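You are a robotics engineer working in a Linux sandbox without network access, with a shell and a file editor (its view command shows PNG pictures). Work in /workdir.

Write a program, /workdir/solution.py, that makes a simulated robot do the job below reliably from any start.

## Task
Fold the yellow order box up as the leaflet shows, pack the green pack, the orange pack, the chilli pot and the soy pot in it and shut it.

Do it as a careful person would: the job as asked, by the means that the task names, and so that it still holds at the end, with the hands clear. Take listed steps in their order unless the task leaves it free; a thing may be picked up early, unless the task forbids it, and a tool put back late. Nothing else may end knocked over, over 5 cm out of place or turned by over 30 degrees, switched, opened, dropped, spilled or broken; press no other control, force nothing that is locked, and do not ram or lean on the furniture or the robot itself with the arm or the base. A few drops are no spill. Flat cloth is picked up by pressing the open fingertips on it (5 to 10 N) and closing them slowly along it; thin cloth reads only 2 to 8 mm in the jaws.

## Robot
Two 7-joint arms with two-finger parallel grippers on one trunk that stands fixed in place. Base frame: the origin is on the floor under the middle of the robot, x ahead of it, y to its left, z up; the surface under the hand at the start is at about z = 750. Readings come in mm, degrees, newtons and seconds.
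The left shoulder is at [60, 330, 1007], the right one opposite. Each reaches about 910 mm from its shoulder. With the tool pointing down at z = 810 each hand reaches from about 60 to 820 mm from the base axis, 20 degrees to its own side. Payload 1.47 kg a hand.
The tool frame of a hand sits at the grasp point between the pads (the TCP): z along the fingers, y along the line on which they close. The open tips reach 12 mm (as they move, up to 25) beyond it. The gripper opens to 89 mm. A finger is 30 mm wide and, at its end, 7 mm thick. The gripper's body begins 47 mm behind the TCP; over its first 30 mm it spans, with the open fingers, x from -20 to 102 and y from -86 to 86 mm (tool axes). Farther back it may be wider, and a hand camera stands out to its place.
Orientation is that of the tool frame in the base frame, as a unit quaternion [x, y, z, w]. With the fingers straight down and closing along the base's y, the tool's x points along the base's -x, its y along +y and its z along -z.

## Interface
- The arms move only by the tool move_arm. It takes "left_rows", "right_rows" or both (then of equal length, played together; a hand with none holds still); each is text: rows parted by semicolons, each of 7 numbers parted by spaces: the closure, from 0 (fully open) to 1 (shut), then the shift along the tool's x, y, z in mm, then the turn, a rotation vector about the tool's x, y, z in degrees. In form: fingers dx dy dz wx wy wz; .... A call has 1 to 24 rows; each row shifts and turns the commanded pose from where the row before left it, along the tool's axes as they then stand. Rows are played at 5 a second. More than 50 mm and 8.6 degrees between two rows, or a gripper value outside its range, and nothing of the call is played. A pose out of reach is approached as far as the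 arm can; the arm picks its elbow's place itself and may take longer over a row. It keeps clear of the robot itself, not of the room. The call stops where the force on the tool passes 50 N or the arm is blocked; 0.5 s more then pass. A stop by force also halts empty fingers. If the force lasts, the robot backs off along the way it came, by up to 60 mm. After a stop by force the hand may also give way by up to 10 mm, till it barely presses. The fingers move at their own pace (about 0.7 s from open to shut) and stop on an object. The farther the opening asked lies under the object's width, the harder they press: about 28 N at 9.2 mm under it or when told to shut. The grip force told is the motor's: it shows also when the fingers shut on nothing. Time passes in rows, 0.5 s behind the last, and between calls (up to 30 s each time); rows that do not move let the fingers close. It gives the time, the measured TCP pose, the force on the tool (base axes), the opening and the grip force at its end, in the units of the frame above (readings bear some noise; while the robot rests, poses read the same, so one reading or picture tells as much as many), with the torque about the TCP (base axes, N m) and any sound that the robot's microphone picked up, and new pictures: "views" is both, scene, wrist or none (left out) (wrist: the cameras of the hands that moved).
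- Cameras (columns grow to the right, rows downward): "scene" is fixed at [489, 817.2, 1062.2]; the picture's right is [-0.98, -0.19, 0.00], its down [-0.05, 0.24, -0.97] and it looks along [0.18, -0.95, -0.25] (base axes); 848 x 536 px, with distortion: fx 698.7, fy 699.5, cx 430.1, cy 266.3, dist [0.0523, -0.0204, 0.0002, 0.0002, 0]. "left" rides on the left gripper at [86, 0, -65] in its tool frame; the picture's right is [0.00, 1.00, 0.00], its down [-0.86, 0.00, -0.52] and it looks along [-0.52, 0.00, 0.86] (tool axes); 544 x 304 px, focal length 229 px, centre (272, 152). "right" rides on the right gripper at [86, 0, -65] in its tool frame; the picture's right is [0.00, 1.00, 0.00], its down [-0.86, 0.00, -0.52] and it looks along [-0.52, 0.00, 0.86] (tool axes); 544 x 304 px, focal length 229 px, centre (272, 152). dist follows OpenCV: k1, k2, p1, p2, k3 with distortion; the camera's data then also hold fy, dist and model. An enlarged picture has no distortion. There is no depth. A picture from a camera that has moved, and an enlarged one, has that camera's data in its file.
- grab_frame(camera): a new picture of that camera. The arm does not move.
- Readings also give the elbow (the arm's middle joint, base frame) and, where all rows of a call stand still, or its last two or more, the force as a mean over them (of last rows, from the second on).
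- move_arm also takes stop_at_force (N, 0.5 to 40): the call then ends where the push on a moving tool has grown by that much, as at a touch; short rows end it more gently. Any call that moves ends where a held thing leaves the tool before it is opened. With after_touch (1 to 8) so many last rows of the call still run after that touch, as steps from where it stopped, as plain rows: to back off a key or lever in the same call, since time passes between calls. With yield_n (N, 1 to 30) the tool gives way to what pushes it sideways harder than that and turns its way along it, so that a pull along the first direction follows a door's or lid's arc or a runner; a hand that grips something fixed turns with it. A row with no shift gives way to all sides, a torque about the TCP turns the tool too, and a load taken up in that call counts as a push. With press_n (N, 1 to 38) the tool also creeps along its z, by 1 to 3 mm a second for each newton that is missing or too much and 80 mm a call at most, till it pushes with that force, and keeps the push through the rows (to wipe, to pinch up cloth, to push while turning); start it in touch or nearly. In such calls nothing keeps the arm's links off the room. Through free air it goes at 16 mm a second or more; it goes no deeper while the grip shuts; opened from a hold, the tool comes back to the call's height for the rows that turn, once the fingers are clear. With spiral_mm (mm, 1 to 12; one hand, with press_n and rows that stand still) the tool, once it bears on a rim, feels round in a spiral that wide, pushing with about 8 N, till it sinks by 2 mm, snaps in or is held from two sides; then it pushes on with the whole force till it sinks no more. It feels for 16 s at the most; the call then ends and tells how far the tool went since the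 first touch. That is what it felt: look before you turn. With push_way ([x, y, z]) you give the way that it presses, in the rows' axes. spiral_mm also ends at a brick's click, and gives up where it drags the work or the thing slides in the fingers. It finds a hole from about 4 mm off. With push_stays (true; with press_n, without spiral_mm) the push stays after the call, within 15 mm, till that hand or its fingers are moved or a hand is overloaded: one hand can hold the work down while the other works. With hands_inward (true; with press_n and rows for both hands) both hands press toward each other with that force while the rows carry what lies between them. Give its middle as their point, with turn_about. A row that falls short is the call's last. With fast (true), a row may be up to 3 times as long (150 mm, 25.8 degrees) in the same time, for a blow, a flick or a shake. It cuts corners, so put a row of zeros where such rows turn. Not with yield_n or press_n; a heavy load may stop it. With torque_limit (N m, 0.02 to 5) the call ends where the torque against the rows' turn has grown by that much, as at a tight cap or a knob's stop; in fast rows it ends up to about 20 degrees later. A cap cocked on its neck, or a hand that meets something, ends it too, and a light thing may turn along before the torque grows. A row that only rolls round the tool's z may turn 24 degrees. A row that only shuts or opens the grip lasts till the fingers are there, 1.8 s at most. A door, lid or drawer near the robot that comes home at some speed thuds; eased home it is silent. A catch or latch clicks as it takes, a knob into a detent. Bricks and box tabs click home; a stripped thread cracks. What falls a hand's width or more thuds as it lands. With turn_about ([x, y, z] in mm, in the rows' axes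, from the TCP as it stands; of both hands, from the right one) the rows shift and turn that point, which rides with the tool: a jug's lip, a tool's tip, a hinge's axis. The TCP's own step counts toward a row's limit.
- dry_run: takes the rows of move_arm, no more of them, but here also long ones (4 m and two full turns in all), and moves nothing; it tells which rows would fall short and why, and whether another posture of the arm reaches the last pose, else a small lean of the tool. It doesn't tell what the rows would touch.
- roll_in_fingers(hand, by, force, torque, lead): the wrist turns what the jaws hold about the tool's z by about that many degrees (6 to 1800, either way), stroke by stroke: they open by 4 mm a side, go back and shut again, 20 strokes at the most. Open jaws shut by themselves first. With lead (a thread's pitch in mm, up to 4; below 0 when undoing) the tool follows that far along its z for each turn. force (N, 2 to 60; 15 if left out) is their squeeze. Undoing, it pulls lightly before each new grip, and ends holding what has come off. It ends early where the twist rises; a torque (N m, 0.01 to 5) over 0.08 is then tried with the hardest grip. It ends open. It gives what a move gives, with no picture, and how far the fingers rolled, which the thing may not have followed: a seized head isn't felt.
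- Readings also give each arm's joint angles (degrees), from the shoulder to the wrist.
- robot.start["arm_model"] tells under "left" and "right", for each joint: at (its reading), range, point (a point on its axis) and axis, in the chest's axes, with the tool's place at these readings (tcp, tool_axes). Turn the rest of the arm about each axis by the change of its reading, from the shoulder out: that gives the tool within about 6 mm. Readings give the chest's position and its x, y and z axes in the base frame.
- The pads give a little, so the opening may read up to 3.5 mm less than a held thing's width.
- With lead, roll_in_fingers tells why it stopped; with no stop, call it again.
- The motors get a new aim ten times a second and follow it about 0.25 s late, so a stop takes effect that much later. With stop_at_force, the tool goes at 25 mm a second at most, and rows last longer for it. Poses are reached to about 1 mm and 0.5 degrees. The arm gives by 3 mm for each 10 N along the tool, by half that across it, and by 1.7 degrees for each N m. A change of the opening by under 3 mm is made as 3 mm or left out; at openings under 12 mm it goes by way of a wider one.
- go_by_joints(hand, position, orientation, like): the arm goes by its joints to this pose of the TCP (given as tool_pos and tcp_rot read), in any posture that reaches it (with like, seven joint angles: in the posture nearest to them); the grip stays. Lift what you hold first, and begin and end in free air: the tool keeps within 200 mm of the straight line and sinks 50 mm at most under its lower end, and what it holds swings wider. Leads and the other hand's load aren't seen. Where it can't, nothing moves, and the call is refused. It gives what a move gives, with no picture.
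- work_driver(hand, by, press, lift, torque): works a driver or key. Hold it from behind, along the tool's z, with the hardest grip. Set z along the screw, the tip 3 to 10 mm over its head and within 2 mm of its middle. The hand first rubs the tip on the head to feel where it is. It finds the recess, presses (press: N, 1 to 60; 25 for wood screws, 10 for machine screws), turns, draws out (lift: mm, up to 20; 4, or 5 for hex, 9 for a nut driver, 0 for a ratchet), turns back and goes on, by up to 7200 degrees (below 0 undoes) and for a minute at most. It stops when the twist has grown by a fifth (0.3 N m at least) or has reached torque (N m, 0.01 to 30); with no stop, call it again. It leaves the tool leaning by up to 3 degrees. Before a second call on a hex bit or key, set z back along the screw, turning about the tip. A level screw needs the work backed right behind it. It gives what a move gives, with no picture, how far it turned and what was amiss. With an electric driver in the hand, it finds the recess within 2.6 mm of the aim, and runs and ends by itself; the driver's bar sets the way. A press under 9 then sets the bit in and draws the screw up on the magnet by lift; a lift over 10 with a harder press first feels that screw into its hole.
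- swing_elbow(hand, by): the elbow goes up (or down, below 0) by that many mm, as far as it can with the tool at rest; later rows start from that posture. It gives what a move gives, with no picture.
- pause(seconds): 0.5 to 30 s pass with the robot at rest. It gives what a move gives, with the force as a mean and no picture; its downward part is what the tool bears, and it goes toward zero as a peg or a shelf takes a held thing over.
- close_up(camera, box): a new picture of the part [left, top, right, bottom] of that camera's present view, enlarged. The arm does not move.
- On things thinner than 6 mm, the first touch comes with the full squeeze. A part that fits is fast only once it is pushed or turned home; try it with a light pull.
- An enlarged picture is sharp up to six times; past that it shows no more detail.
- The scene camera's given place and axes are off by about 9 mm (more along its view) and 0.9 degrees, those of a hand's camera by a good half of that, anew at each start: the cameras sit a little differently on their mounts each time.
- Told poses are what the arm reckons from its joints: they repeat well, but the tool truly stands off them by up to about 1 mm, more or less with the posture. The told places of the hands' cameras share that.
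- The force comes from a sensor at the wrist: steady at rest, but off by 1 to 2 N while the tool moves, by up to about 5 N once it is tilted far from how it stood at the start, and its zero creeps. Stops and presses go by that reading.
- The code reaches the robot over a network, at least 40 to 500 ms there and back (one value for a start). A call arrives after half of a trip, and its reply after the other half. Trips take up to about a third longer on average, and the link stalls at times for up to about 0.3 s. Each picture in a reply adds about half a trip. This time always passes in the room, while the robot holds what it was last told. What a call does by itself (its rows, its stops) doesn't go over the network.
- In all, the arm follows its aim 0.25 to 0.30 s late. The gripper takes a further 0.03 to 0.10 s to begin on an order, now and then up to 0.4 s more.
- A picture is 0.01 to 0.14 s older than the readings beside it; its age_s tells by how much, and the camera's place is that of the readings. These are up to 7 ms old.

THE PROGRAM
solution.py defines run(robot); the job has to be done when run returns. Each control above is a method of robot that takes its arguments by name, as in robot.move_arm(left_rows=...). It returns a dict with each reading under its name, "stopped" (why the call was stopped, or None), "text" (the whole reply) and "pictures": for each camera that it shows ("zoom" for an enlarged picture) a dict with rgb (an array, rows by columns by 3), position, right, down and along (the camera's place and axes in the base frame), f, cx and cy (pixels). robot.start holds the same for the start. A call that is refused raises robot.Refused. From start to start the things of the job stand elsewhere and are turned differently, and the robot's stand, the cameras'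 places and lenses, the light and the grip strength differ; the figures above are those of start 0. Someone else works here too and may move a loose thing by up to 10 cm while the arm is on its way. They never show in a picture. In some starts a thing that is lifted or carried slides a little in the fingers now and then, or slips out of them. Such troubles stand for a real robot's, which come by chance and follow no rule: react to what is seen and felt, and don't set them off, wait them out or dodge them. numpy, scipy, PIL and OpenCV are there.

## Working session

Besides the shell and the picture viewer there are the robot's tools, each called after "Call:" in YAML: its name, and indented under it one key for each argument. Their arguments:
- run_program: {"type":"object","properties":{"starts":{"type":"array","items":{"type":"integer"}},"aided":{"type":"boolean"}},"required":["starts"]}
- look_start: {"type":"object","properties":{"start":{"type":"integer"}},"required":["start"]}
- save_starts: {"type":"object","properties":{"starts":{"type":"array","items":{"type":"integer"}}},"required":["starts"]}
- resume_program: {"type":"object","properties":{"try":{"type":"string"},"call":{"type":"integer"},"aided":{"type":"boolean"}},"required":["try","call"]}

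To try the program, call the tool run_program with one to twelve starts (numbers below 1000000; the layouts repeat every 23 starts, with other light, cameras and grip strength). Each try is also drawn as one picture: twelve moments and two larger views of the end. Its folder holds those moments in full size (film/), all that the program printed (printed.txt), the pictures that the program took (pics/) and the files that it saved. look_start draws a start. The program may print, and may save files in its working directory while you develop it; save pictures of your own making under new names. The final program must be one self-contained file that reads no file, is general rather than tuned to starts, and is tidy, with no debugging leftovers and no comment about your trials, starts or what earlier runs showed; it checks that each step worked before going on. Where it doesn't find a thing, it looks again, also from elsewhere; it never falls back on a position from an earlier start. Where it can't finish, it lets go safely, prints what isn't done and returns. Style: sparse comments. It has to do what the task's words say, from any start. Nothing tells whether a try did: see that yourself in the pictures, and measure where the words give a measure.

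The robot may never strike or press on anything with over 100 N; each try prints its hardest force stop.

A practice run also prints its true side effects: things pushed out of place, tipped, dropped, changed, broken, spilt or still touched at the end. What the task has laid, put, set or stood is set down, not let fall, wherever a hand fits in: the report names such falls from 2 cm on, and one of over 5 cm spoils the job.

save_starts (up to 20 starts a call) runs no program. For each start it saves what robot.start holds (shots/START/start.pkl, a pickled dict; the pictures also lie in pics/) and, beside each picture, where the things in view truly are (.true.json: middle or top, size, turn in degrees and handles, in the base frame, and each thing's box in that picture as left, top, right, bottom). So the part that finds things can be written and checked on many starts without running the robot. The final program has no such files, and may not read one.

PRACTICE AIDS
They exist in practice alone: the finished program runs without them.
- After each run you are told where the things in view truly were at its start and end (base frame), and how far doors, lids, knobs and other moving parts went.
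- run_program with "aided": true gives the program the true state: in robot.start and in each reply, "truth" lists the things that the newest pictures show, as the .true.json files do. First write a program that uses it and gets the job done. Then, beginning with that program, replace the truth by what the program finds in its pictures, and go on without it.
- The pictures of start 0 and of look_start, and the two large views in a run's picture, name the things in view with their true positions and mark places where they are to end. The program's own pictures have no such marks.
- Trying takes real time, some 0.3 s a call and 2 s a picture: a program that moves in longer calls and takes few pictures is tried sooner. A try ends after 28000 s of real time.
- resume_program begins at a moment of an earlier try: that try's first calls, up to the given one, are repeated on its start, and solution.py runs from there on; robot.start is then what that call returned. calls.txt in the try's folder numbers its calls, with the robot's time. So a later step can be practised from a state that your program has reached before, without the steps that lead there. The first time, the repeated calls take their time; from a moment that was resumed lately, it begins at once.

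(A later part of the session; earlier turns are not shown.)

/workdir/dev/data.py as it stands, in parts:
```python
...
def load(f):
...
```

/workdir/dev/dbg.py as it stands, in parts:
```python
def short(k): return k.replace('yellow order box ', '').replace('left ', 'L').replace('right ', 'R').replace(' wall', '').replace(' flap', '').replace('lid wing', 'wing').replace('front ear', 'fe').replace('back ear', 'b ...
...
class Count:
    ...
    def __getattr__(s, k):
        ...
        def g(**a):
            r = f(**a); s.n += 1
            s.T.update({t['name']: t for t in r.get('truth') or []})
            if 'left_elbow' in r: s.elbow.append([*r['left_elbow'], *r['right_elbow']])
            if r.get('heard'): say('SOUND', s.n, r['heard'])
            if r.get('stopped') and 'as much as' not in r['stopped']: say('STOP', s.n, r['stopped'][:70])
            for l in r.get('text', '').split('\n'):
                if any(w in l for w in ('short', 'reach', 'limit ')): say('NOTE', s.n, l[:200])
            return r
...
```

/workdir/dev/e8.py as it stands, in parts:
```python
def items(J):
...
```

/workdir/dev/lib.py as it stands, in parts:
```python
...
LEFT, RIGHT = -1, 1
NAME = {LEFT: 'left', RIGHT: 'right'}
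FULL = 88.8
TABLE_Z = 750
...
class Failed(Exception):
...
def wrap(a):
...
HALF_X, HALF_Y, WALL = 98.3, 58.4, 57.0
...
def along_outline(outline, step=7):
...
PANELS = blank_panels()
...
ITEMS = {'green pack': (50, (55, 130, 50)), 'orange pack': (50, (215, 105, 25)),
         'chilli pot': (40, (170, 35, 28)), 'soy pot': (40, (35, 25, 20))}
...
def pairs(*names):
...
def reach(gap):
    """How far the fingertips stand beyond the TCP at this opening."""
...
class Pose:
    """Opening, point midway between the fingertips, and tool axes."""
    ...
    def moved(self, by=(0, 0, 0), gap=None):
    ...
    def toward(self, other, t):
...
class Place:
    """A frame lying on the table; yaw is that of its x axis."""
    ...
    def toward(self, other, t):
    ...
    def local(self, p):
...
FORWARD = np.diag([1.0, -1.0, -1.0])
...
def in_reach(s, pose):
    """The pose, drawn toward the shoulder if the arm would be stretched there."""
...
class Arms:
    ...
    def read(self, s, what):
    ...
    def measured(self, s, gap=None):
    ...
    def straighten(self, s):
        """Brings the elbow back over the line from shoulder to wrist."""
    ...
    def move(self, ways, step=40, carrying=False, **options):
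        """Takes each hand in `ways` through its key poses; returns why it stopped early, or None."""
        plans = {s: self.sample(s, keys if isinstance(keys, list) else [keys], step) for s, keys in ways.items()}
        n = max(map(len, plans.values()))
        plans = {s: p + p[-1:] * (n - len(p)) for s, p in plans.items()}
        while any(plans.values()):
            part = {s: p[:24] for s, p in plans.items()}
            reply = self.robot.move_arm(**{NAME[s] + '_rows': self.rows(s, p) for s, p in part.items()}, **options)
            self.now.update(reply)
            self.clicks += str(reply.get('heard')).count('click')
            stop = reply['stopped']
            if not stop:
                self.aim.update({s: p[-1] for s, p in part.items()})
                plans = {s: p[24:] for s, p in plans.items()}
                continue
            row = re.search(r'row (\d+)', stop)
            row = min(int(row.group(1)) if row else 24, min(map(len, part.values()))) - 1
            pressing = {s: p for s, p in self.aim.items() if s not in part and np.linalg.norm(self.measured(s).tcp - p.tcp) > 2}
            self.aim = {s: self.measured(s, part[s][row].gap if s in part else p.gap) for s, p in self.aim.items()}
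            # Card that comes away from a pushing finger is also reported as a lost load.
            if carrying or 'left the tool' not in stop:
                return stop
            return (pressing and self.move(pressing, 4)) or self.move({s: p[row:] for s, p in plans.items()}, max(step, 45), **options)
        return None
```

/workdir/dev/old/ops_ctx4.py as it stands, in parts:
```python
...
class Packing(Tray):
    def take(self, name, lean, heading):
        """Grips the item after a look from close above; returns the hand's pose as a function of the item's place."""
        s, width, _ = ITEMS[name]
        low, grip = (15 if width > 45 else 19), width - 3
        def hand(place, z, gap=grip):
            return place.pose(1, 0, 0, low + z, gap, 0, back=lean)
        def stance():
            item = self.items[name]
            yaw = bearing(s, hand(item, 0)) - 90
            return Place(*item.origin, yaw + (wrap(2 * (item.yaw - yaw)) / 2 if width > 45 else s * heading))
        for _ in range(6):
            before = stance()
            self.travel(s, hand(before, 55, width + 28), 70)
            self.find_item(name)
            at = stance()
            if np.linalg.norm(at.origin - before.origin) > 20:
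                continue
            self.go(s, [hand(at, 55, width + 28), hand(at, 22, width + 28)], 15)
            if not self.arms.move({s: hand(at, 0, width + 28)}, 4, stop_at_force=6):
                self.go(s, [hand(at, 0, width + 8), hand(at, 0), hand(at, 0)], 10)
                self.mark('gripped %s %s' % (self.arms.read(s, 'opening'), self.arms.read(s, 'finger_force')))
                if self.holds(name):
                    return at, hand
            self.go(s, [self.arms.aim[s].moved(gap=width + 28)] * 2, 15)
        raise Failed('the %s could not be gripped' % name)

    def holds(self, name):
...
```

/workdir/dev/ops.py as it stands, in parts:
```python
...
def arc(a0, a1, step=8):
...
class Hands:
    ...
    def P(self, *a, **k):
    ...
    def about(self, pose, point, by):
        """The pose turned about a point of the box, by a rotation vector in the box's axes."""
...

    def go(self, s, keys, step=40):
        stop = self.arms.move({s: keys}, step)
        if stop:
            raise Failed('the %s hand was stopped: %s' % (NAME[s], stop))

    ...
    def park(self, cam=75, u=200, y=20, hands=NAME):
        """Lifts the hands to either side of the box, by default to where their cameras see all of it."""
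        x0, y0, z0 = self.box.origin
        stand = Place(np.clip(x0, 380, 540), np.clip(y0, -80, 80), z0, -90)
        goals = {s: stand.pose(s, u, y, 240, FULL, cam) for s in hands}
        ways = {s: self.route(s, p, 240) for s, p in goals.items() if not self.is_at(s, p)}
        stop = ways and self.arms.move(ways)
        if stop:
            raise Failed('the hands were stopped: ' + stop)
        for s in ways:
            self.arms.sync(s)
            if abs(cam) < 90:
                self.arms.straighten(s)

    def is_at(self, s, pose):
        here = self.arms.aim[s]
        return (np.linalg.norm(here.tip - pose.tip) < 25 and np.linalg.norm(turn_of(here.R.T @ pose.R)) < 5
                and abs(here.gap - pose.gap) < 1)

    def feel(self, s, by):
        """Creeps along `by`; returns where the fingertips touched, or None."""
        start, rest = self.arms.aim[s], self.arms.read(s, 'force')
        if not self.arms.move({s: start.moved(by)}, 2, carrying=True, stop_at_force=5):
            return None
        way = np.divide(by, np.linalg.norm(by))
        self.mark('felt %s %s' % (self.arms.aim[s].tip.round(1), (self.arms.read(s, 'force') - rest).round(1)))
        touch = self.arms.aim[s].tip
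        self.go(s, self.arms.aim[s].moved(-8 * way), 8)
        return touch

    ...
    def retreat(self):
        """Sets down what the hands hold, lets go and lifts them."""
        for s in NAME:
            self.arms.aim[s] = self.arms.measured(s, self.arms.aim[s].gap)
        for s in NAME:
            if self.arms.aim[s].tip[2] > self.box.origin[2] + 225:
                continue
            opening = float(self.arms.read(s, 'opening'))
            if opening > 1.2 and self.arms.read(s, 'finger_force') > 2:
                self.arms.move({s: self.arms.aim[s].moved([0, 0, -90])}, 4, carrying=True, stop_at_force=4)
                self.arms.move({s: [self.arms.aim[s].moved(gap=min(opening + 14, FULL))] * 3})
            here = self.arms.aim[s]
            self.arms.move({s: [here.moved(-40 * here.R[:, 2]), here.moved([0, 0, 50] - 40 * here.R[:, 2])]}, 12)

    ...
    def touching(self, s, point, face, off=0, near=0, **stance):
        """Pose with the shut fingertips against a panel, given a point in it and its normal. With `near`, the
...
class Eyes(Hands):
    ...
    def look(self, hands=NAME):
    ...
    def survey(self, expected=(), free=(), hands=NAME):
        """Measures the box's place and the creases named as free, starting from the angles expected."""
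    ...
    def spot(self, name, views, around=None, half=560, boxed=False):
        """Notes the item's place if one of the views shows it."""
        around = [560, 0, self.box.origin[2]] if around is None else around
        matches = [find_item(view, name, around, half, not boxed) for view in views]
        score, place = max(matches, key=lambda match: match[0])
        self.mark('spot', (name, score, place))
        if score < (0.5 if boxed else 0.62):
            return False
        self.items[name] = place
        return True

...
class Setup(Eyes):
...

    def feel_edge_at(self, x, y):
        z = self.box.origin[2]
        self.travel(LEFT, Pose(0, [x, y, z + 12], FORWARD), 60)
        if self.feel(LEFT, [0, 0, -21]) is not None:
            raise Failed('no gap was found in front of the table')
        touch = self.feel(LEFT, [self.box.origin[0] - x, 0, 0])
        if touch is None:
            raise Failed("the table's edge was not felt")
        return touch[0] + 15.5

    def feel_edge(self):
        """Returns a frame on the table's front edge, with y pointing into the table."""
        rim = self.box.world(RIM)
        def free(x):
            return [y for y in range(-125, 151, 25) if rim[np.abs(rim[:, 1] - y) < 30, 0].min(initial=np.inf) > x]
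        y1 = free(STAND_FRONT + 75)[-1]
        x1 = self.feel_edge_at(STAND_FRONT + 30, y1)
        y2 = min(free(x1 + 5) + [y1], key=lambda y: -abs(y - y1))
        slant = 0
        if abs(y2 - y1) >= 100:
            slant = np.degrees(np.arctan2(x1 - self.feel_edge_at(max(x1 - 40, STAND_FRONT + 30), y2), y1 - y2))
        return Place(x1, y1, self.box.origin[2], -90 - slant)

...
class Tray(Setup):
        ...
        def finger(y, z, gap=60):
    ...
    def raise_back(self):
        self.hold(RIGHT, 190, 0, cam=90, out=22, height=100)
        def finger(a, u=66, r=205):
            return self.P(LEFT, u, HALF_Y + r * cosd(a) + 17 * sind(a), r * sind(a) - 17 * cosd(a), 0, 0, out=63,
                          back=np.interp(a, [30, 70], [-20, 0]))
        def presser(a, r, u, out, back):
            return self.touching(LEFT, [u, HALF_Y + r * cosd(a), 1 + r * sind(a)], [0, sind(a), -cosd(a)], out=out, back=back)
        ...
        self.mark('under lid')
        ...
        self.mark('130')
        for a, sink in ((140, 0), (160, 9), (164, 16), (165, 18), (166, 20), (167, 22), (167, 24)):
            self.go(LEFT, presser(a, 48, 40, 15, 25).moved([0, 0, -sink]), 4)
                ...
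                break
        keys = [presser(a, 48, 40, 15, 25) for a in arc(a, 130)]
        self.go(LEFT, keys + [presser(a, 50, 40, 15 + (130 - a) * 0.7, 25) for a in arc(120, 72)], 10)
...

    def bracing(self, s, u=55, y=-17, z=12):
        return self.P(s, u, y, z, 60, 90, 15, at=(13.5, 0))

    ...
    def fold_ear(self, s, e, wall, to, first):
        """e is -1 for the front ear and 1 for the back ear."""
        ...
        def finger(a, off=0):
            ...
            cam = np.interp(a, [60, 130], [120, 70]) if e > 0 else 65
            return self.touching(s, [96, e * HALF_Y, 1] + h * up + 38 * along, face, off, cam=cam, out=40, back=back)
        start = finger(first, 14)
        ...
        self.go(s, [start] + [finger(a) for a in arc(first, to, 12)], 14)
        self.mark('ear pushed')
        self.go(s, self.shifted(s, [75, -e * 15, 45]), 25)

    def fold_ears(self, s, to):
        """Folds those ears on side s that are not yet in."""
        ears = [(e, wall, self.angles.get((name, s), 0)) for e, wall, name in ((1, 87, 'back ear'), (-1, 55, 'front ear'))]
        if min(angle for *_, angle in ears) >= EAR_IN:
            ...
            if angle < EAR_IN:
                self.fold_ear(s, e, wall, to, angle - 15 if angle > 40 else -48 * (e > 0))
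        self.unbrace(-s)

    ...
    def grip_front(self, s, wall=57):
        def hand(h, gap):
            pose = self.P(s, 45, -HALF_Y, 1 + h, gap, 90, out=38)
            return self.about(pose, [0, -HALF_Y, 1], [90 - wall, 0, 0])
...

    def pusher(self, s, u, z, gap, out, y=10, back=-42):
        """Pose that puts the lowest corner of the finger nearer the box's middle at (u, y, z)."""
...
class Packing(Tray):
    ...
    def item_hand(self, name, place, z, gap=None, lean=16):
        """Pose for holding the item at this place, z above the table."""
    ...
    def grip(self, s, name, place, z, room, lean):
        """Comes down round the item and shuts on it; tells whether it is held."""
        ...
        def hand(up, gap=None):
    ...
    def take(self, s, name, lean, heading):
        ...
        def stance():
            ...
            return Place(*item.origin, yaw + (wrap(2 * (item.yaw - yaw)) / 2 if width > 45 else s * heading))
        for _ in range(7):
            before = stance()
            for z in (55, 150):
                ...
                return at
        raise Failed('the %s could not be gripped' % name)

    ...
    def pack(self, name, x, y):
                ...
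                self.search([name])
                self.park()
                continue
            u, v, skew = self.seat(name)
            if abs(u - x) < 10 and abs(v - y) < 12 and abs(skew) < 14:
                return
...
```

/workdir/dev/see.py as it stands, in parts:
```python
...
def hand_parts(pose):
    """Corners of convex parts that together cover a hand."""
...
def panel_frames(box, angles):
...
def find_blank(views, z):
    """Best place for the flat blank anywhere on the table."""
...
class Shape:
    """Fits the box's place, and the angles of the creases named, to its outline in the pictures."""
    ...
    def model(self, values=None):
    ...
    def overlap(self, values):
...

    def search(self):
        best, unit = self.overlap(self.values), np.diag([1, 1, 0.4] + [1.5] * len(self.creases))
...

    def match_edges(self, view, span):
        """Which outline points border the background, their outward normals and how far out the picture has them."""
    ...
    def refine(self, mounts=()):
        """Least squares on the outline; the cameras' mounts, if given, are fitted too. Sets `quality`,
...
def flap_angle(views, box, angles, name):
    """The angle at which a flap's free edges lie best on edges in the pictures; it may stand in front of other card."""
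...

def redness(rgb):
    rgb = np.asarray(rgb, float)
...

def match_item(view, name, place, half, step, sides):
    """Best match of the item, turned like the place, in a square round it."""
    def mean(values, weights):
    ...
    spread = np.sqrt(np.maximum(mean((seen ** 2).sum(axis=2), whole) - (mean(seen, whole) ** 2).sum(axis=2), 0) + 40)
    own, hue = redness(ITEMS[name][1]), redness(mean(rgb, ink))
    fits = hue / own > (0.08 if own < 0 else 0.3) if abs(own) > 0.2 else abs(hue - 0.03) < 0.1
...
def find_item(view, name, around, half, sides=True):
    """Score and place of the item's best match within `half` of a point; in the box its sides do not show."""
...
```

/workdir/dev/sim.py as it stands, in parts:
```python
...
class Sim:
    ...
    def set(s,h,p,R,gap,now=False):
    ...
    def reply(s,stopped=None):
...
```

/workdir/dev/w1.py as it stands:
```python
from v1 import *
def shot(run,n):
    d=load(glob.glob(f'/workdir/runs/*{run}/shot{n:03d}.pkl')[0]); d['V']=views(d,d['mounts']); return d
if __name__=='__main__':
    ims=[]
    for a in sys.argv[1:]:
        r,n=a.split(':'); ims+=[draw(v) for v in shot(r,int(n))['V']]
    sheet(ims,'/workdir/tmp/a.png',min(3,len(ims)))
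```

View /workdir/tmp/a.png

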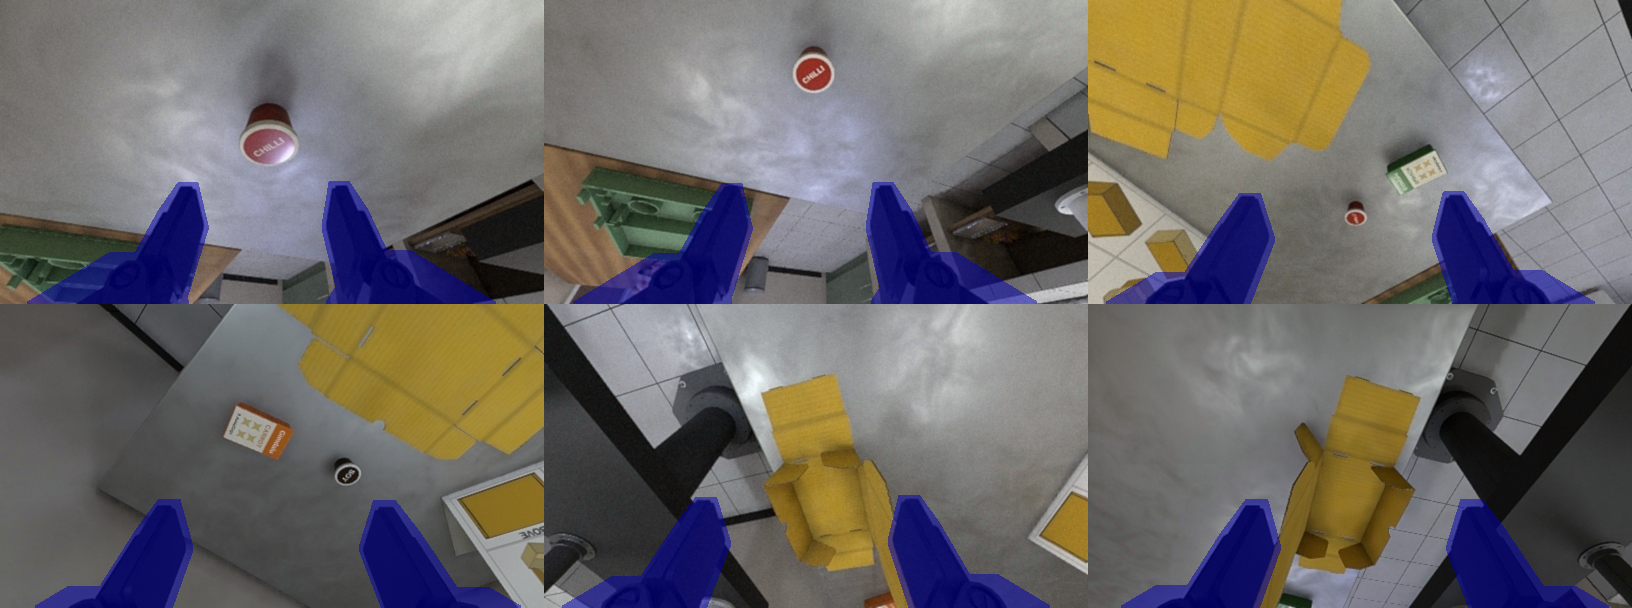

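```bash
cd /workdir/dev
python3 - <<'E'
def sub(s, a, b):
    assert s.count(a) == 1, (s.count(a), a)
    return s.replace(a, b)
def between(s, a, b, new):
    i = s.index(a); j = s.index(b, i) if b else len(s)
    return s[:i] + new + s[j:]
s=open('see.py').read()
s=between(s,"def redness","def match_item","")
s=between(s,"    own, hue = redness","    fits &= ","""    own, red = np.subtract(*ITEMS[name][1][:2]), mean(rgb[..., 0] - rgb[..., 1], ink)
    fits = red / own > 0.1 if abs(own) > 50 else abs(red) < 18
""")
open('see.py','w').write(s)
E
cat > w2.py <<'E'
from w1 import *
import re
# re-run every logged spot
for run in sys.argv[1:]:
  for r in sorted(glob.glob(f'/workdir/runs/{run}*')):
    seen=set(); out=[]
    for l in open(r+'/log.txt'):
        m=re.match(r'(\d+) spot (\w+ \w+) ([\d.]+)',l)
        if not m or int(m[1])>390: continue
        k,n=int(m[1]),m[2]; fs=[f for f in sorted(glob.glob(r+'/shot*')) if int(f[-7:-4])<=k]
        if not os.path.exists(r+'/shot%03d.pkl'%k) : continue
        d=shot(r.split('/')[-1],k); T=d['T'].get(n)
        if not T or (n,float(m[3])>.7) in seen and float(m[3])>.7 or sum(o[0]==n[0] and o[2]==0 for o in out)>2: continue
        seen.add((n,float(m[3])>.7)); boxed=T['centre'][2]>765
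        sc,p=max((find_item(v,n,[*T['centre'][:2],d['box'][2]+2*boxed],150,not boxed) for v in d['V']),key=lambda m:m[0])
        out.append((n[0],k,float(m[3]),round(float(sc),2),int(np.linalg.norm(p.origin[:2]-T['centre'][:2]))))
    print(r[-8:],' '.join('%s%d:%.2f>%.2f/%d'%o for o in out))
E
sed -i '1a import os' w2.py; python3 w2.py 035; cat t8.py
```

```text
5_start0 g33:0.41>0.74/2 g36:0.79>0.79/2 o66:0.80>0.80/1 s74:0.68>0.68/1 g84:0.37>0.35/75 c84:0.72>0.71/3 s84:0.78>0.77/1 c360:0.00>0.53/2 c364:0.00>0.60/2 c368:0.00>0.56/2
_start16 g55:0.78>0.77/0 c63:0.78>0.79/1 o73:0.86>0.85/2 s73:0.77>0.77/1 g259:0.58>0.77/1 c302:0.00>0.39/5 c306:0.00>0.41/5 c310:0.00>0.44/4
_start19 g55:0.78>0.79/1 c63:0.83>0.81/1 g73:0.42>0.42/81 o73:0.85>0.84/2 s73:0.79>0.79/2 c320:0.70>0.70/1 c322:0.00>0.43/1 c326:0.00>0.41/0 c330:0.00>0.42/1
_start21 
5_start3 g53:0.74>0.74/0 o61:0.73>0.72/0 c69:0.79>0.80/1 s77:0.63>0.63/1 s87:0.71>0.71/0 c359:0.00>0.56/1 c363:0.00>0.55/1 c367:0.00>0.57/1
5_start7 
import sys; sys.path.insert(0,'/workdir/dev')
from sim import *
for f in ('ops','job','dbg'): exec(open(f'/workdir/dev/{f}.py').read())
for a in ((614,-117,16,420),(535,-71,-137,380),(375,-196,-118,255),(521,-105,-37,380)):
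    S=Sim(*a[:3],edge=a[3])
    J=Dev(S); J.true_box(J.T0); J.park()
    try: J.align(Place(a[3]+85,-20,750,-90))
    except Failed as e: J.mark('FAILED'+str(e))
    print(J.box.origin,J.box.yaw)
```

```bash
cd /workdir/dev; python3 - <<'E'
def sub(s, a, b):
    assert s.count(a) == 1, (s.count(a), a)
    return s.replace(a, b)
def between(s, a, b, new):
    i = s.index(a); j = s.index(b, i) if b else len(s)
    return s[:i] + new + s[j:]
s=open('see.py').read()
s=between(s,"    def search(self):","    def match_edges",'''    def improve(self, candidates):
        score, values = max(((self.overlap(values), values) for values in candidates), key=lambda entry: entry[0])
        better = score > self.score
        if better:
            self.score, self.values = score, values
        return better

    def search(self):
        self.score, unit = self.overlap(self.values), np.eye(len(self.values))
        ways = [*unit[:2], unit[0] + unit[1], unit[0] - unit[1], 0.4 * unit[2], *1.5 * unit[3:]]
        for step in (4, 48, 24, 12, 6, 3, 1.5):
            for _ in range(8):
                if not any([self.improve([self.values + step * way, self.values - step * way]) for way in ways]):
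                    break
            for way in unit[3:] if step in (48, 6) else ():
                self.improve([self.values + (angle - self.values @ way) * way for angle in range(-50, 121, 8)])
        return self

''')
open('see.py','w').write(s)

s=open('ops.py').read()
s=between(s,"        goals = {s: stand.pose(","    def is_at",'''        for s in sorted(hands, key=lambda s: s * stand.local(self.arms.aim[s].tip)[0]):
            goal = stand.pose(s, u, y, 240, FULL, cam)
            if not self.is_at(s, goal):
                self.travel(s, goal, 240)
                if abs(cam) < 90:
                    self.arms.straighten(s)

''')
s=sub(s,"(0.5 if boxed else 0.62)","(0.5 if boxed or ITEMS[name][0] < 45 else 0.6)")
s=between(s,"    def feel_edge_at","    def feel_edge(self)",'''    def feel_edge_at(self, x, y):
        s = LEFT if y > 0 else RIGHT
        self.park()
        self.travel(s, Pose(0, [x, y, self.box.origin[2] + 12], FORWARD), 60)
        if self.feel(s, [0, 0, -21]) is not None:
            raise Failed('no gap was found in front of the table')
        touch = self.feel(s, [self.box.origin[0] - x, 0, 0])
        if touch is None:
            raise Failed("the table's edge was not felt")
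        return touch[0] + 15.5

''')
s=between(s,"        for a, sink in ((140, 0)","        keys = [presser(a, 48, 40, 15, 25) for",'''        for a, sink in [(140, 0), (160, 9)] + [(164, sink) for sink in range(13, 27)]:
            self.go(LEFT, presser(a, 48, 40, 15, 25).moved([0, 0, -sink]), 4)
            _, y, z = self.box.local(self.arms.measured(LEFT, 0).tip)
            bent = np.degrees(np.arctan2(z - 4, y - HALF_Y))
            self.mark('press %d %.1f %.1f bent %.1f' % (sink, y, z, bent))
            if bent > 162 or np.linalg.norm(self.arms.read(LEFT, 'force')) > 39:
                break
''')
s=between(s,"            return self.touching(s, [96, e * HALF_Y, 1]","        self.mark('ear pushed')",'''            pose = self.touching(s, [96, e * HALF_Y, 1] + h * up + 38 * along, face, off, cam=cam, out=40, back=back)
            lowest = pose.tip[2] - np.abs(pose.R[2]) @ [15.5, 6.5, 0]
            return pose.moved([0, 0, max(0, self.box.origin[2] + 2 + 3 * (a > 0) - lowest)])
        start = finger(first, 14)
        near = start.moved(self.box.R @ [s * 20, e * 22, 12])
        self.travel(s, near.moved(self.box.R @ [s * 55, 0, 35]), 75)
        self.go(s, [near, start] + [finger(a) for a in arc(first, to, 12)], 14)
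''')
s=sub(s,"angle - 15 if angle > 40 else -48 * (e > 0))","angle - 15 if angle > 40 else min(angle - 5, -25 * (e > 0)))")
s=between(s,"        def hand(h, gap):\n            pose = self.P(s, 45","    def pusher",'''        def hand(h, gap, wall=wall):
            pose = self.P(s, 45, -HALF_Y, 1 + h, gap, 90, out=38)
            return self.about(pose, [0, -HALF_Y, 1], [90 - wall, 0, 0])
        # Leaning outward first takes the wrist round its stretched posture.
        self.travel(s, hand(100, 36, 90).moved(self.box.R @ [0, -35, 0]), 110)
        self.go(s, hand(85, 36))
        self.go(s, [hand(24, 36), hand(24, 0), hand(24, 0)], 15)

''')
s=between(s,"        for _ in range(7):\n            before = stance()","        raise Failed('the %s could not be gripped'",'''        for _ in range(6):
            before = stance()
            for z in (55, 150):
                self.travel(s, self.item_hand(name, before, z, width + 28, lean), 70)
                if self.spot(name, self.look([s]), before.origin, 150):
                    break
            else:
                self.search([name])
                self.park()
            at = stance()
            if np.linalg.norm(at.origin - before.origin) < 20 and abs(wrap(at.yaw - before.yaw)) < 15:
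                if z > 55:
                    self.travel(s, self.item_hand(name, at, 55, width + 28, lean), 70)
                if self.grip(s, name, at, 0, 28, lean):
                    return at
''')
open('ops.py','w').write(s)
s=open('job.py').read()
s=sub(s,"""        self.park()
        self.survey()
        for _ in range(3):
            felt""","""        self.park()
        self.box = find_blank(self.look(), TABLE_Z)
        for _ in range(3):
            felt""")
open('job.py','w').write(s)
E
cat > w3.py <<'E'
from w1 import *
exec(open('ops.py').read())
from scipy.spatial import ConvexHull
def dense(box,ang,name):
    R,t=panel_frames(box,ang)[name]; o=np.array(PANELS[name][3],np.float32); g=np.array([(x,y) for x in np.arange(o[:,0].min(),o[:,0].max()+1,3) for y in np.arange(o[:,1].min(),o[:,1].max()+1,3) if cv2.pointPolygonTest(o,(float(x),float(y)),False)>=0])
    return np.vstack([np.c_[g,np.zeros(len(g))],along_outline(PANELS[name][3],2)[0]])@R.T+t
def clear(pose,pts):
    return min((pts@(E:=ConvexHull(p).equations)[:,:3].T+E[:,3]).max(1).min() for p in hand_parts(pose))
class Rec(Closing):
    def __init__(s): s.box=Place(485,0,750,-90); s.K=[]; s.arms=s; s.aim={}
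    def travel(s,h,p,z=0): s.K.append(p); s.aim[h]=p
    def go(s,h,k,st=0): s.K+=k if isinstance(k,list) else [k]; s.aim[h]=s.K[-1]
    def mark(s,*a): pass
if __name__=='__main__':
  for e,nm,cases in ((1,'back ear',[(85,-44),(85,-30),(78,-30),(75,-15),(90,-44)]),(-1,'front ear',[(50,0),(55,0),(62,0),(70,0)])):
    for wall,ear in cases:
        J=Rec(); J.fold_ear(1,e,87 if e>0 else 55,156,min(ear-5,-25*(e>0))); ang={'back' if e>0 else 'front':wall,(nm,1):ear}
        path=[a.toward(b,t) for a,b in zip(J.K[:2],J.K[1:3]) for t in np.linspace(0,1,8)]
        low=min(np.vstack(hand_parts(p))[:,2].min() for p in J.K)-750
        print(nm,wall,ear,'approach',min(clear(p,dense(J.box,ang,(nm,1))) for p in path).round(1),'low',low.round(1),{sh:min(clear(p,dense(J.box,{'back':85,'front':57,**ang},k)) for p in path+J.K[:-1]).round(1) for sh,k in (('wing',('wing',1)),('outer',('outer',1)),('inner',('inner',1)),('back','back'),('front','front'))})
  for r,n in (('035_start0',252),('035_start16',206),('035_start3',237),('035_start3',263),('035_start19',205)):
    d=shot(r,n); ears=pairs('front ear','back ear'); t0=time.time()
    S=Shape(d['V'],Place(*d['box']),d['angles'],['front','back','lid']+ears).search().refine(); b,a=S.model()
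    print(r,'q %.2f'%S.quality,[round(a[k]) for k in S.creases],[flap_angle(d['V'],b,a,k) for k in ears],[round(d['T']['yellow order box %s %s'%(NAME[k[1]],k[0])]['now']) for k in ears],round(time.time()-t0,1))
E
python3 w3.py
```

```text
back ear 85 -44 approach 3.0 low 6.4 {'wing': np.float64(0.4), 'outer': np.float64(5.9), 'inner': np.float64(12.8), 'back': np.float64(7.8), 'front': np.float64(31.4)}
back ear 85 -30 approach 6.3 low 6.4 {'wing': np.float64(0.4), 'outer': np.float64(5.8), 'inner': np.float64(13.4), 'back': np.float64(7.8), 'front': np.float64(31.1)}
back ear 78 -30 approach 6.0 low 6.4 {'wing': np.float64(-1.4), 'outer': np.float64(5.8), 'inner': np.float64(13.4), 'back': np.float64(9.1), 'front': np.float64(31.1)}
back ear 75 -15 approach 9.7 low 6.6 {'wing': np.float64(-0.5), 'outer': np.float64(5.8), 'inner': np.float64(12.7), 'back': np.float64(9.7), 'front': np.float64(31.5)}
back ear 90 -44 approach 3.5 low 6.4 {'wing': np.float64(-4.7), 'outer': np.float64(5.9), 'inner': np.float64(12.8), 'back': np.float64(6.4), 'front': np.float64(31.4)}
front ear 50 0 approach 1.9 low 0.9 {'wing': np.float64(41.9), 'outer': np.float64(9.2), 'inner': np.float64(18.4), 'back': np.float64(43.8), 'front': np.float64(16.9)}
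front ear 55 0 approach 5.3 low 0.9 {'wing': np.float64(41.9), 'outer': np.float64(9.2), 'inner': np.float64(18.4), 'back': np.float64(43.8), 'front': np.float64(16.7)}
front ear 62 0 approach 9.8 low 0.9 {'wing': np.float64(41.9), 'outer': np.float64(9.2), 'inner': np.float64(18.4), 'back': np.float64(43.8), 'front': np.float64(11.5)}
front ear 70 0 approach 14.1 low 0.9 {'wing': np.float64(41.9), 'outer': np.float64(9.2), 'inner': np.float64(18.4), 'back': np.float64(43.8), 'front': np.float64(5.3)}
035_start0 q 0.90 [63, 82, 2, 83, 78, 89, -46] [84, 80, 80, 90] [85, 81, 80, -47] 0.6
035_start16 q 0.87 [60, 83, 4, 82, 78, 88, -45] [86, 84, 84, 86] [84, 84, 85, -45] 0.6
035_start3 q 0.93 [58, 78, 2, -1, 78, 75, 60] [80, 84, 76, 70] [0, 84, 75, 71] 0.7
035_start3 q 0.93 [60, 73, 1, 80, 79, 73, 72] [82, 84, 74, 76] [83, 84, 75, 77] 0.6
035_start19 q 0.91 [59, 90, 1, 82, 0, 85, 19] [86, 76, 80, 94] [86, 0, 80, 5] 0.7
```

```bash
cd /workdir/dev; cat > w4.py <<'E'
from w3 import *
def parts(pose,pts):
    c=[(pts@(E:=ConvexHull(p).equations)[:,:3].T+E[:,3]).max(1).min() for p in hand_parts(pose)]; return '%d:%.0f'%(np.argmin(c),min(c))
J=Rec(); J.fold_ear(1,1,87,156,-36)
for wall in (80,85,90): print(wall,[parts(p,np.vstack([dense(J.box,{'back':wall},k) for k in (('wing',1),'lid')])) for p in J.K[:-1]])
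print([int(a) for a in arc(-36,156,12)])
for s in (1,):
  for z,y in ((12,-17),(1,-17)):
    p=J.bracing(s,55,y,z); print([ (w,parts(p,np.vstack([dense(J.box,{'back':w},k) for k in (('wing',1),'lid','tuck')]))) for w in (80,84,88,92,96)])
E
python3 w4.py; ls ../runs/035_start19/film ../runs/035_start19/pics | tr '\n' ' ' | cut -c1-900; sed -n 194,199p ../runs/035_start19/calls.txt
```

```text
80 ['4:49', '4:26', '3:6', '4:2', '4:0', '4:4', '4:12', '4:19', '4:26', '4:31', '4:33', '4:34', '4:29', '4:19', '4:25', '4:25', '4:22', '4:14', '4:8', '4:6']
85 ['4:51', '4:32', '3:12', '3:7', '4:7', '4:4', '4:7', '4:15', '4:23', '4:27', '4:30', '4:31', '4:27', '4:18', '4:19', '4:20', '1:16', '4:9', '4:4', '4:0']
90 ['4:58', '4:38', '4:18', '3:13', '3:12', '4:11', '4:6', '4:10', '4:18', '4:24', '4:27', '4:28', '4:25', '4:17', '4:12', '1:12', '1:9', '4:4', '4:-1', '4:-5']
[-36, -24, -12, 0, 12, 24, 36, 48, 60, 72, 84, 96, 108, 120, 132, 144, 156]
[(80, '1:6'), (84, '1:1'), (88, '1:-4'), (92, '1:-9'), (96, '1:-10')]
[(80, '1:4'), (84, '1:-0'), (88, '1:-4'), (92, '1:-9'), (96, '1:-10')]
../runs/035_start19/film: 00_0s.png 01_109s.png 02_199s.png 03_394s.png 04_452s.png 05_566s.png 06_619s.png 07_721s.png 08_818s.png 09_967s.png 10_1101s.png 11_1224s.png  ../runs/035_start19/pics: 000_left.json 000_left.png 000_right.json 000_right.png 000_scene.json 000_scene.png 007_left.json 007_left.png 008_right.json 008_right.png 010_left.json 010_left.png 011_right.json 011_right.png 015_left.json 015_left.png 017_right.json 017_right.png 022_scene.json 022_scene.png 027_left.json 027_left.png 028_right.json 028_right.png 031_left.json 031_left.png 032_right.json 032_right.png 036_left.json 036_left.png 037_right.json 037_right.png 038_scene.json 038_scene.png 042_left.json 042_left.png 043_right.json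 043_right.png 058_scene.json 058_scene.png 064_scene.json 064_scene.png 066_scene.json 066_scene.png 072_left.json 072_left.png 077_scene.json 077_scene.png 082_left.json 082_left.pn
194 466.3 s move_arm
195 468.1 s move_arm
196 471.9 s move_arm
197 476.8 s move_arm
198 477.1 s grab_frame
199 479.8 s move_arm
```

```bash
cd /workdir; python3 - <<'E'
import cv2,glob,numpy as np
fs=sorted(glob.glob('runs/035_start19/pics/*scene.png')); i=[k for k,f in enumerate(fs) if int(f.split('/')[-1][:3])>=215]
log=[l for l in open('runs/035_start19/log.txt') if 'INTERR' in l][0]; print(log[-150:])
print([f.split('/')[-1][:3] for f in fs])
n=sum(1 for l in open('runs/035_start19/calls.txt').readlines()[:198] if 'grab' in l); al=sorted(glob.glob('runs/035_start19/pics/*.png'))[3:]; print(al[n-1])
im=cv2.imread(al[n-1]); cv2.imwrite('tmp/a.png',cv2.resize(im[100:420,280:720],None,fx=2,fy=2,interpolation=cv2.INTER_CUBIC))
E
```

```text
is now the measured one: Rbe=18 back=91 Lfe=86 | box [-15  -2   1] -8 lF[ 0 -1  3] rF[ 1 -1  3] | J 21,6,26,112 15,78,30,46 Ry -344 z 1240 1166 t 477

['000', '022', '038', '058', '064', '066', '077', '086', '112', '126', '144', '167', '181', '184', '186', '188', '190', '192', '194', '196', '198', '214', '218', '229', '237', '244', '248', '257', '264', '268', '271', '275', '280', '283', '290', '293', '296', '301', '303', '316', '319', '332', '335', '378', '424', '466', '508', '550', '562']
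runs/035_start19/pics/229_scene.png
```

View /workdir/tmp/a.png

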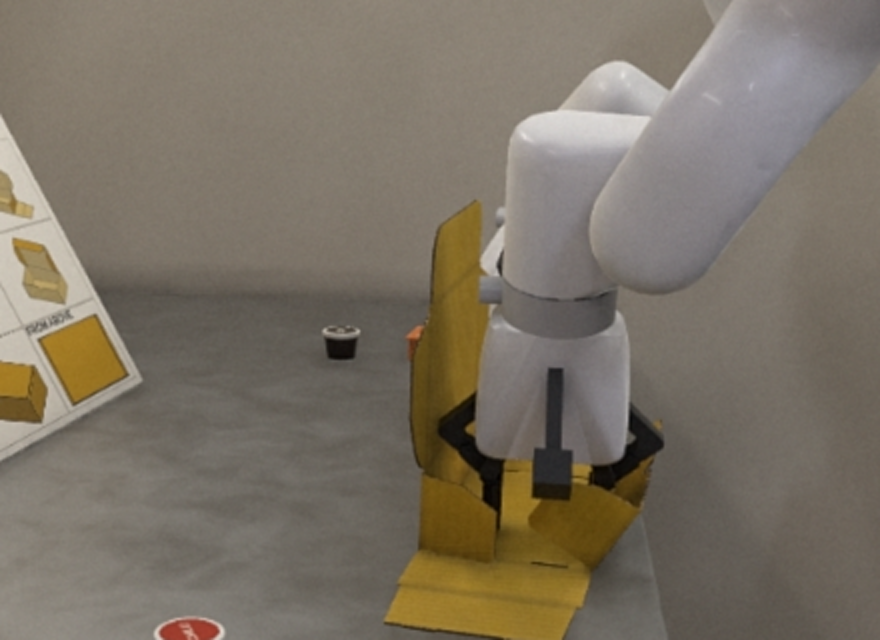

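```bash
cd /workdir/dev; cat > ed.py <<'E'
class F:
    def __init__(s, name): s.p='/workdir/dev/'+name; s.s=open(s.p).read()
    def __enter__(s): return s
    def __exit__(s, e, *a):
        if not e: open(s.p,'w').write(s.s)
    def sub(s, a, b):
        assert s.s.count(a) == 1, (s.s.count(a), a)
        s.s = s.s.replace(a, b)
    def between(s, a, b, new):
        assert s.s.count(a) == 1, (s.s.count(a), a)
        i = s.s.index(a); j = s.s.index(b, i) if b else len(s.s)
        s.s = s.s[:i] + new + s.s[j:]
E
python3 - <<'E'
from ed import F
with F('lib.py') as f:
    f.sub("            stop = reply['stopped']\n","""            short = re.search(r'out of reach.*', reply['text'])
            stop = reply['stopped'] or short and short.group()
""")
    f.between("            # Card that comes away","        return None","""            # Card that comes away from a pushing finger is also reported as a lost load.
            if 'stretched' in stop and all(len(p) > row + 1 for p in plans.values()):
                row += 1
            elif carrying or 'left the tool' not in stop:
                return stop
            rest = {s: p[row:] for s, p in plans.items()}
            return (pressing and self.move(pressing, 4)) or self.move(rest, max(step, 45), carrying, **options)
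""")
with F('ops.py') as f:
    f.sub("""    def go(self, s, keys, step=40):
        stop = self.arms.move({s: keys}, step)""","""    def go(self, s, keys, step=40, **options):
        stop = self.arms.move({s: keys}, step, **options)""")
    f.sub("[finger(a) for a in arc(first, to, 12)], 14)","[finger(a) for a in arc(first, to, 12)], 14, stop_at_force=18)")
    f.sub("def bracing(self, s, u=55, y=-17, z=12)","def bracing(self, s, u=55, y=-15, z=12)")
    f.sub("(1, 87, 'back ear')","(1, 85, 'back ear')")
    f.sub("""            self.arms.move({s: [here.moved(-40 * here.R[:, 2]), here.moved([0, 0, 50] - 40 * here.R[:, 2])]}, 12)""",
          """            self.arms.move({s: [in_reach(s, here.moved([0, 0, up] - 40 * here.R[:, 2])) for up in (0, 50)]}, 12)""")
    f.sub("self.travel(s, self.item_hand(name, before, z, width + 28, lean), 70)","self.travel(s, in_reach(s, self.item_hand(name, before, z, width + 28, lean)), 70)")
with F('dbg.py') as f:
    f.sub("and 'as much as' not in r['stopped']","and ('as much as' not in r['stopped'] or a.get('stop_at_force', 0) > 10)")
E
cd ..; ./mkdev; cat > S <<'E'
#!/usr/bin/env python3
# anomalies of a run number
import sys,glob,re
for d in sorted(glob.glob(f'/workdir/runs/{sys.argv[1]}*')):
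    L=[l.rstrip() for l in open(d+'/log.txt')]; print('==',d.split('/')[-1],L[-1].split('|')[0][:80],L[-1][-6:]); out=[]
    info=[]
    for k,l in enumerate(L):
        h=l.split(' | J')[0]; bad=False
        if 'left the tool' in l: continue
        if re.match('STOP|FAILED|Trace',l) or 'INTERR' in l or 'weak' in l or 'carried False' in l or re.match(r'NOTE.*reach',l): bad=True
        m=re.search(r'SURVEY q ([\d.]+).*box \[ *(-?\d+) +(-?\d+) +(-?\d+)\] (-?\d+)',l)
        if m and (float(m[1])<.72 or max(abs(int(m[i])) for i in (2,3,4))>3 or abs(int(m[5]))>1): bad=True
        if m and any(abs(int(a)-int(b))>12 for n,a,b in re.findall(r'(\w+) (-?\d+)/(-?\d+)',l) if n not in('front','Lwing','Rwing')): bad=True
        m=re.search(r'spot \w+ \w+ ([\d.]+).* e \[ *(-?\d+)\. +(-?\d+)\.\]',l)
        if m and (float(m[1])>=.5 and max(abs(int(m[2])),abs(int(m[3])))>4): bad=True
        m=re.search(r'J (-?\d+),\S+ (-?\d+),\S+ Ry (-?\d+)',l)
        if m and (abs(int(m[1]))>60 or abs(int(m[2]))>60 or int(m[3])<-400) and not any('J ' in o for o in out[-1:]): out.append(l.split(':')[0].split('|')[0][:30]+' '+l.split('|')[-1])
        if 'bent' in l and 'bent' not in L[k+1]: info.append('bent '+re.search(r'bent (\d+)',l)[1]+'/'+str(re.findall(r'back=(\d+)',' '.join(L[k-3:k+1]))[-1:]))
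        if ' ears [' in l: info.append(re.search(r'ears \[.*?\]',l)[0].replace(' ',''))
        if 'latched' in l: info.append('lat'+''.join(re.search(r'latched (\d+) after (\d+)',l).groups()))
        if 'dragged' in l: info.append('d')
        if bad: out.append(h[:150])
    print('  ',' '.join(info)); [print('  ',o) for o in out[:int(sys.argv[2]) if len(sys.argv)>2 else 8]]
E
chmod +x S
```

```text
(no output)
```

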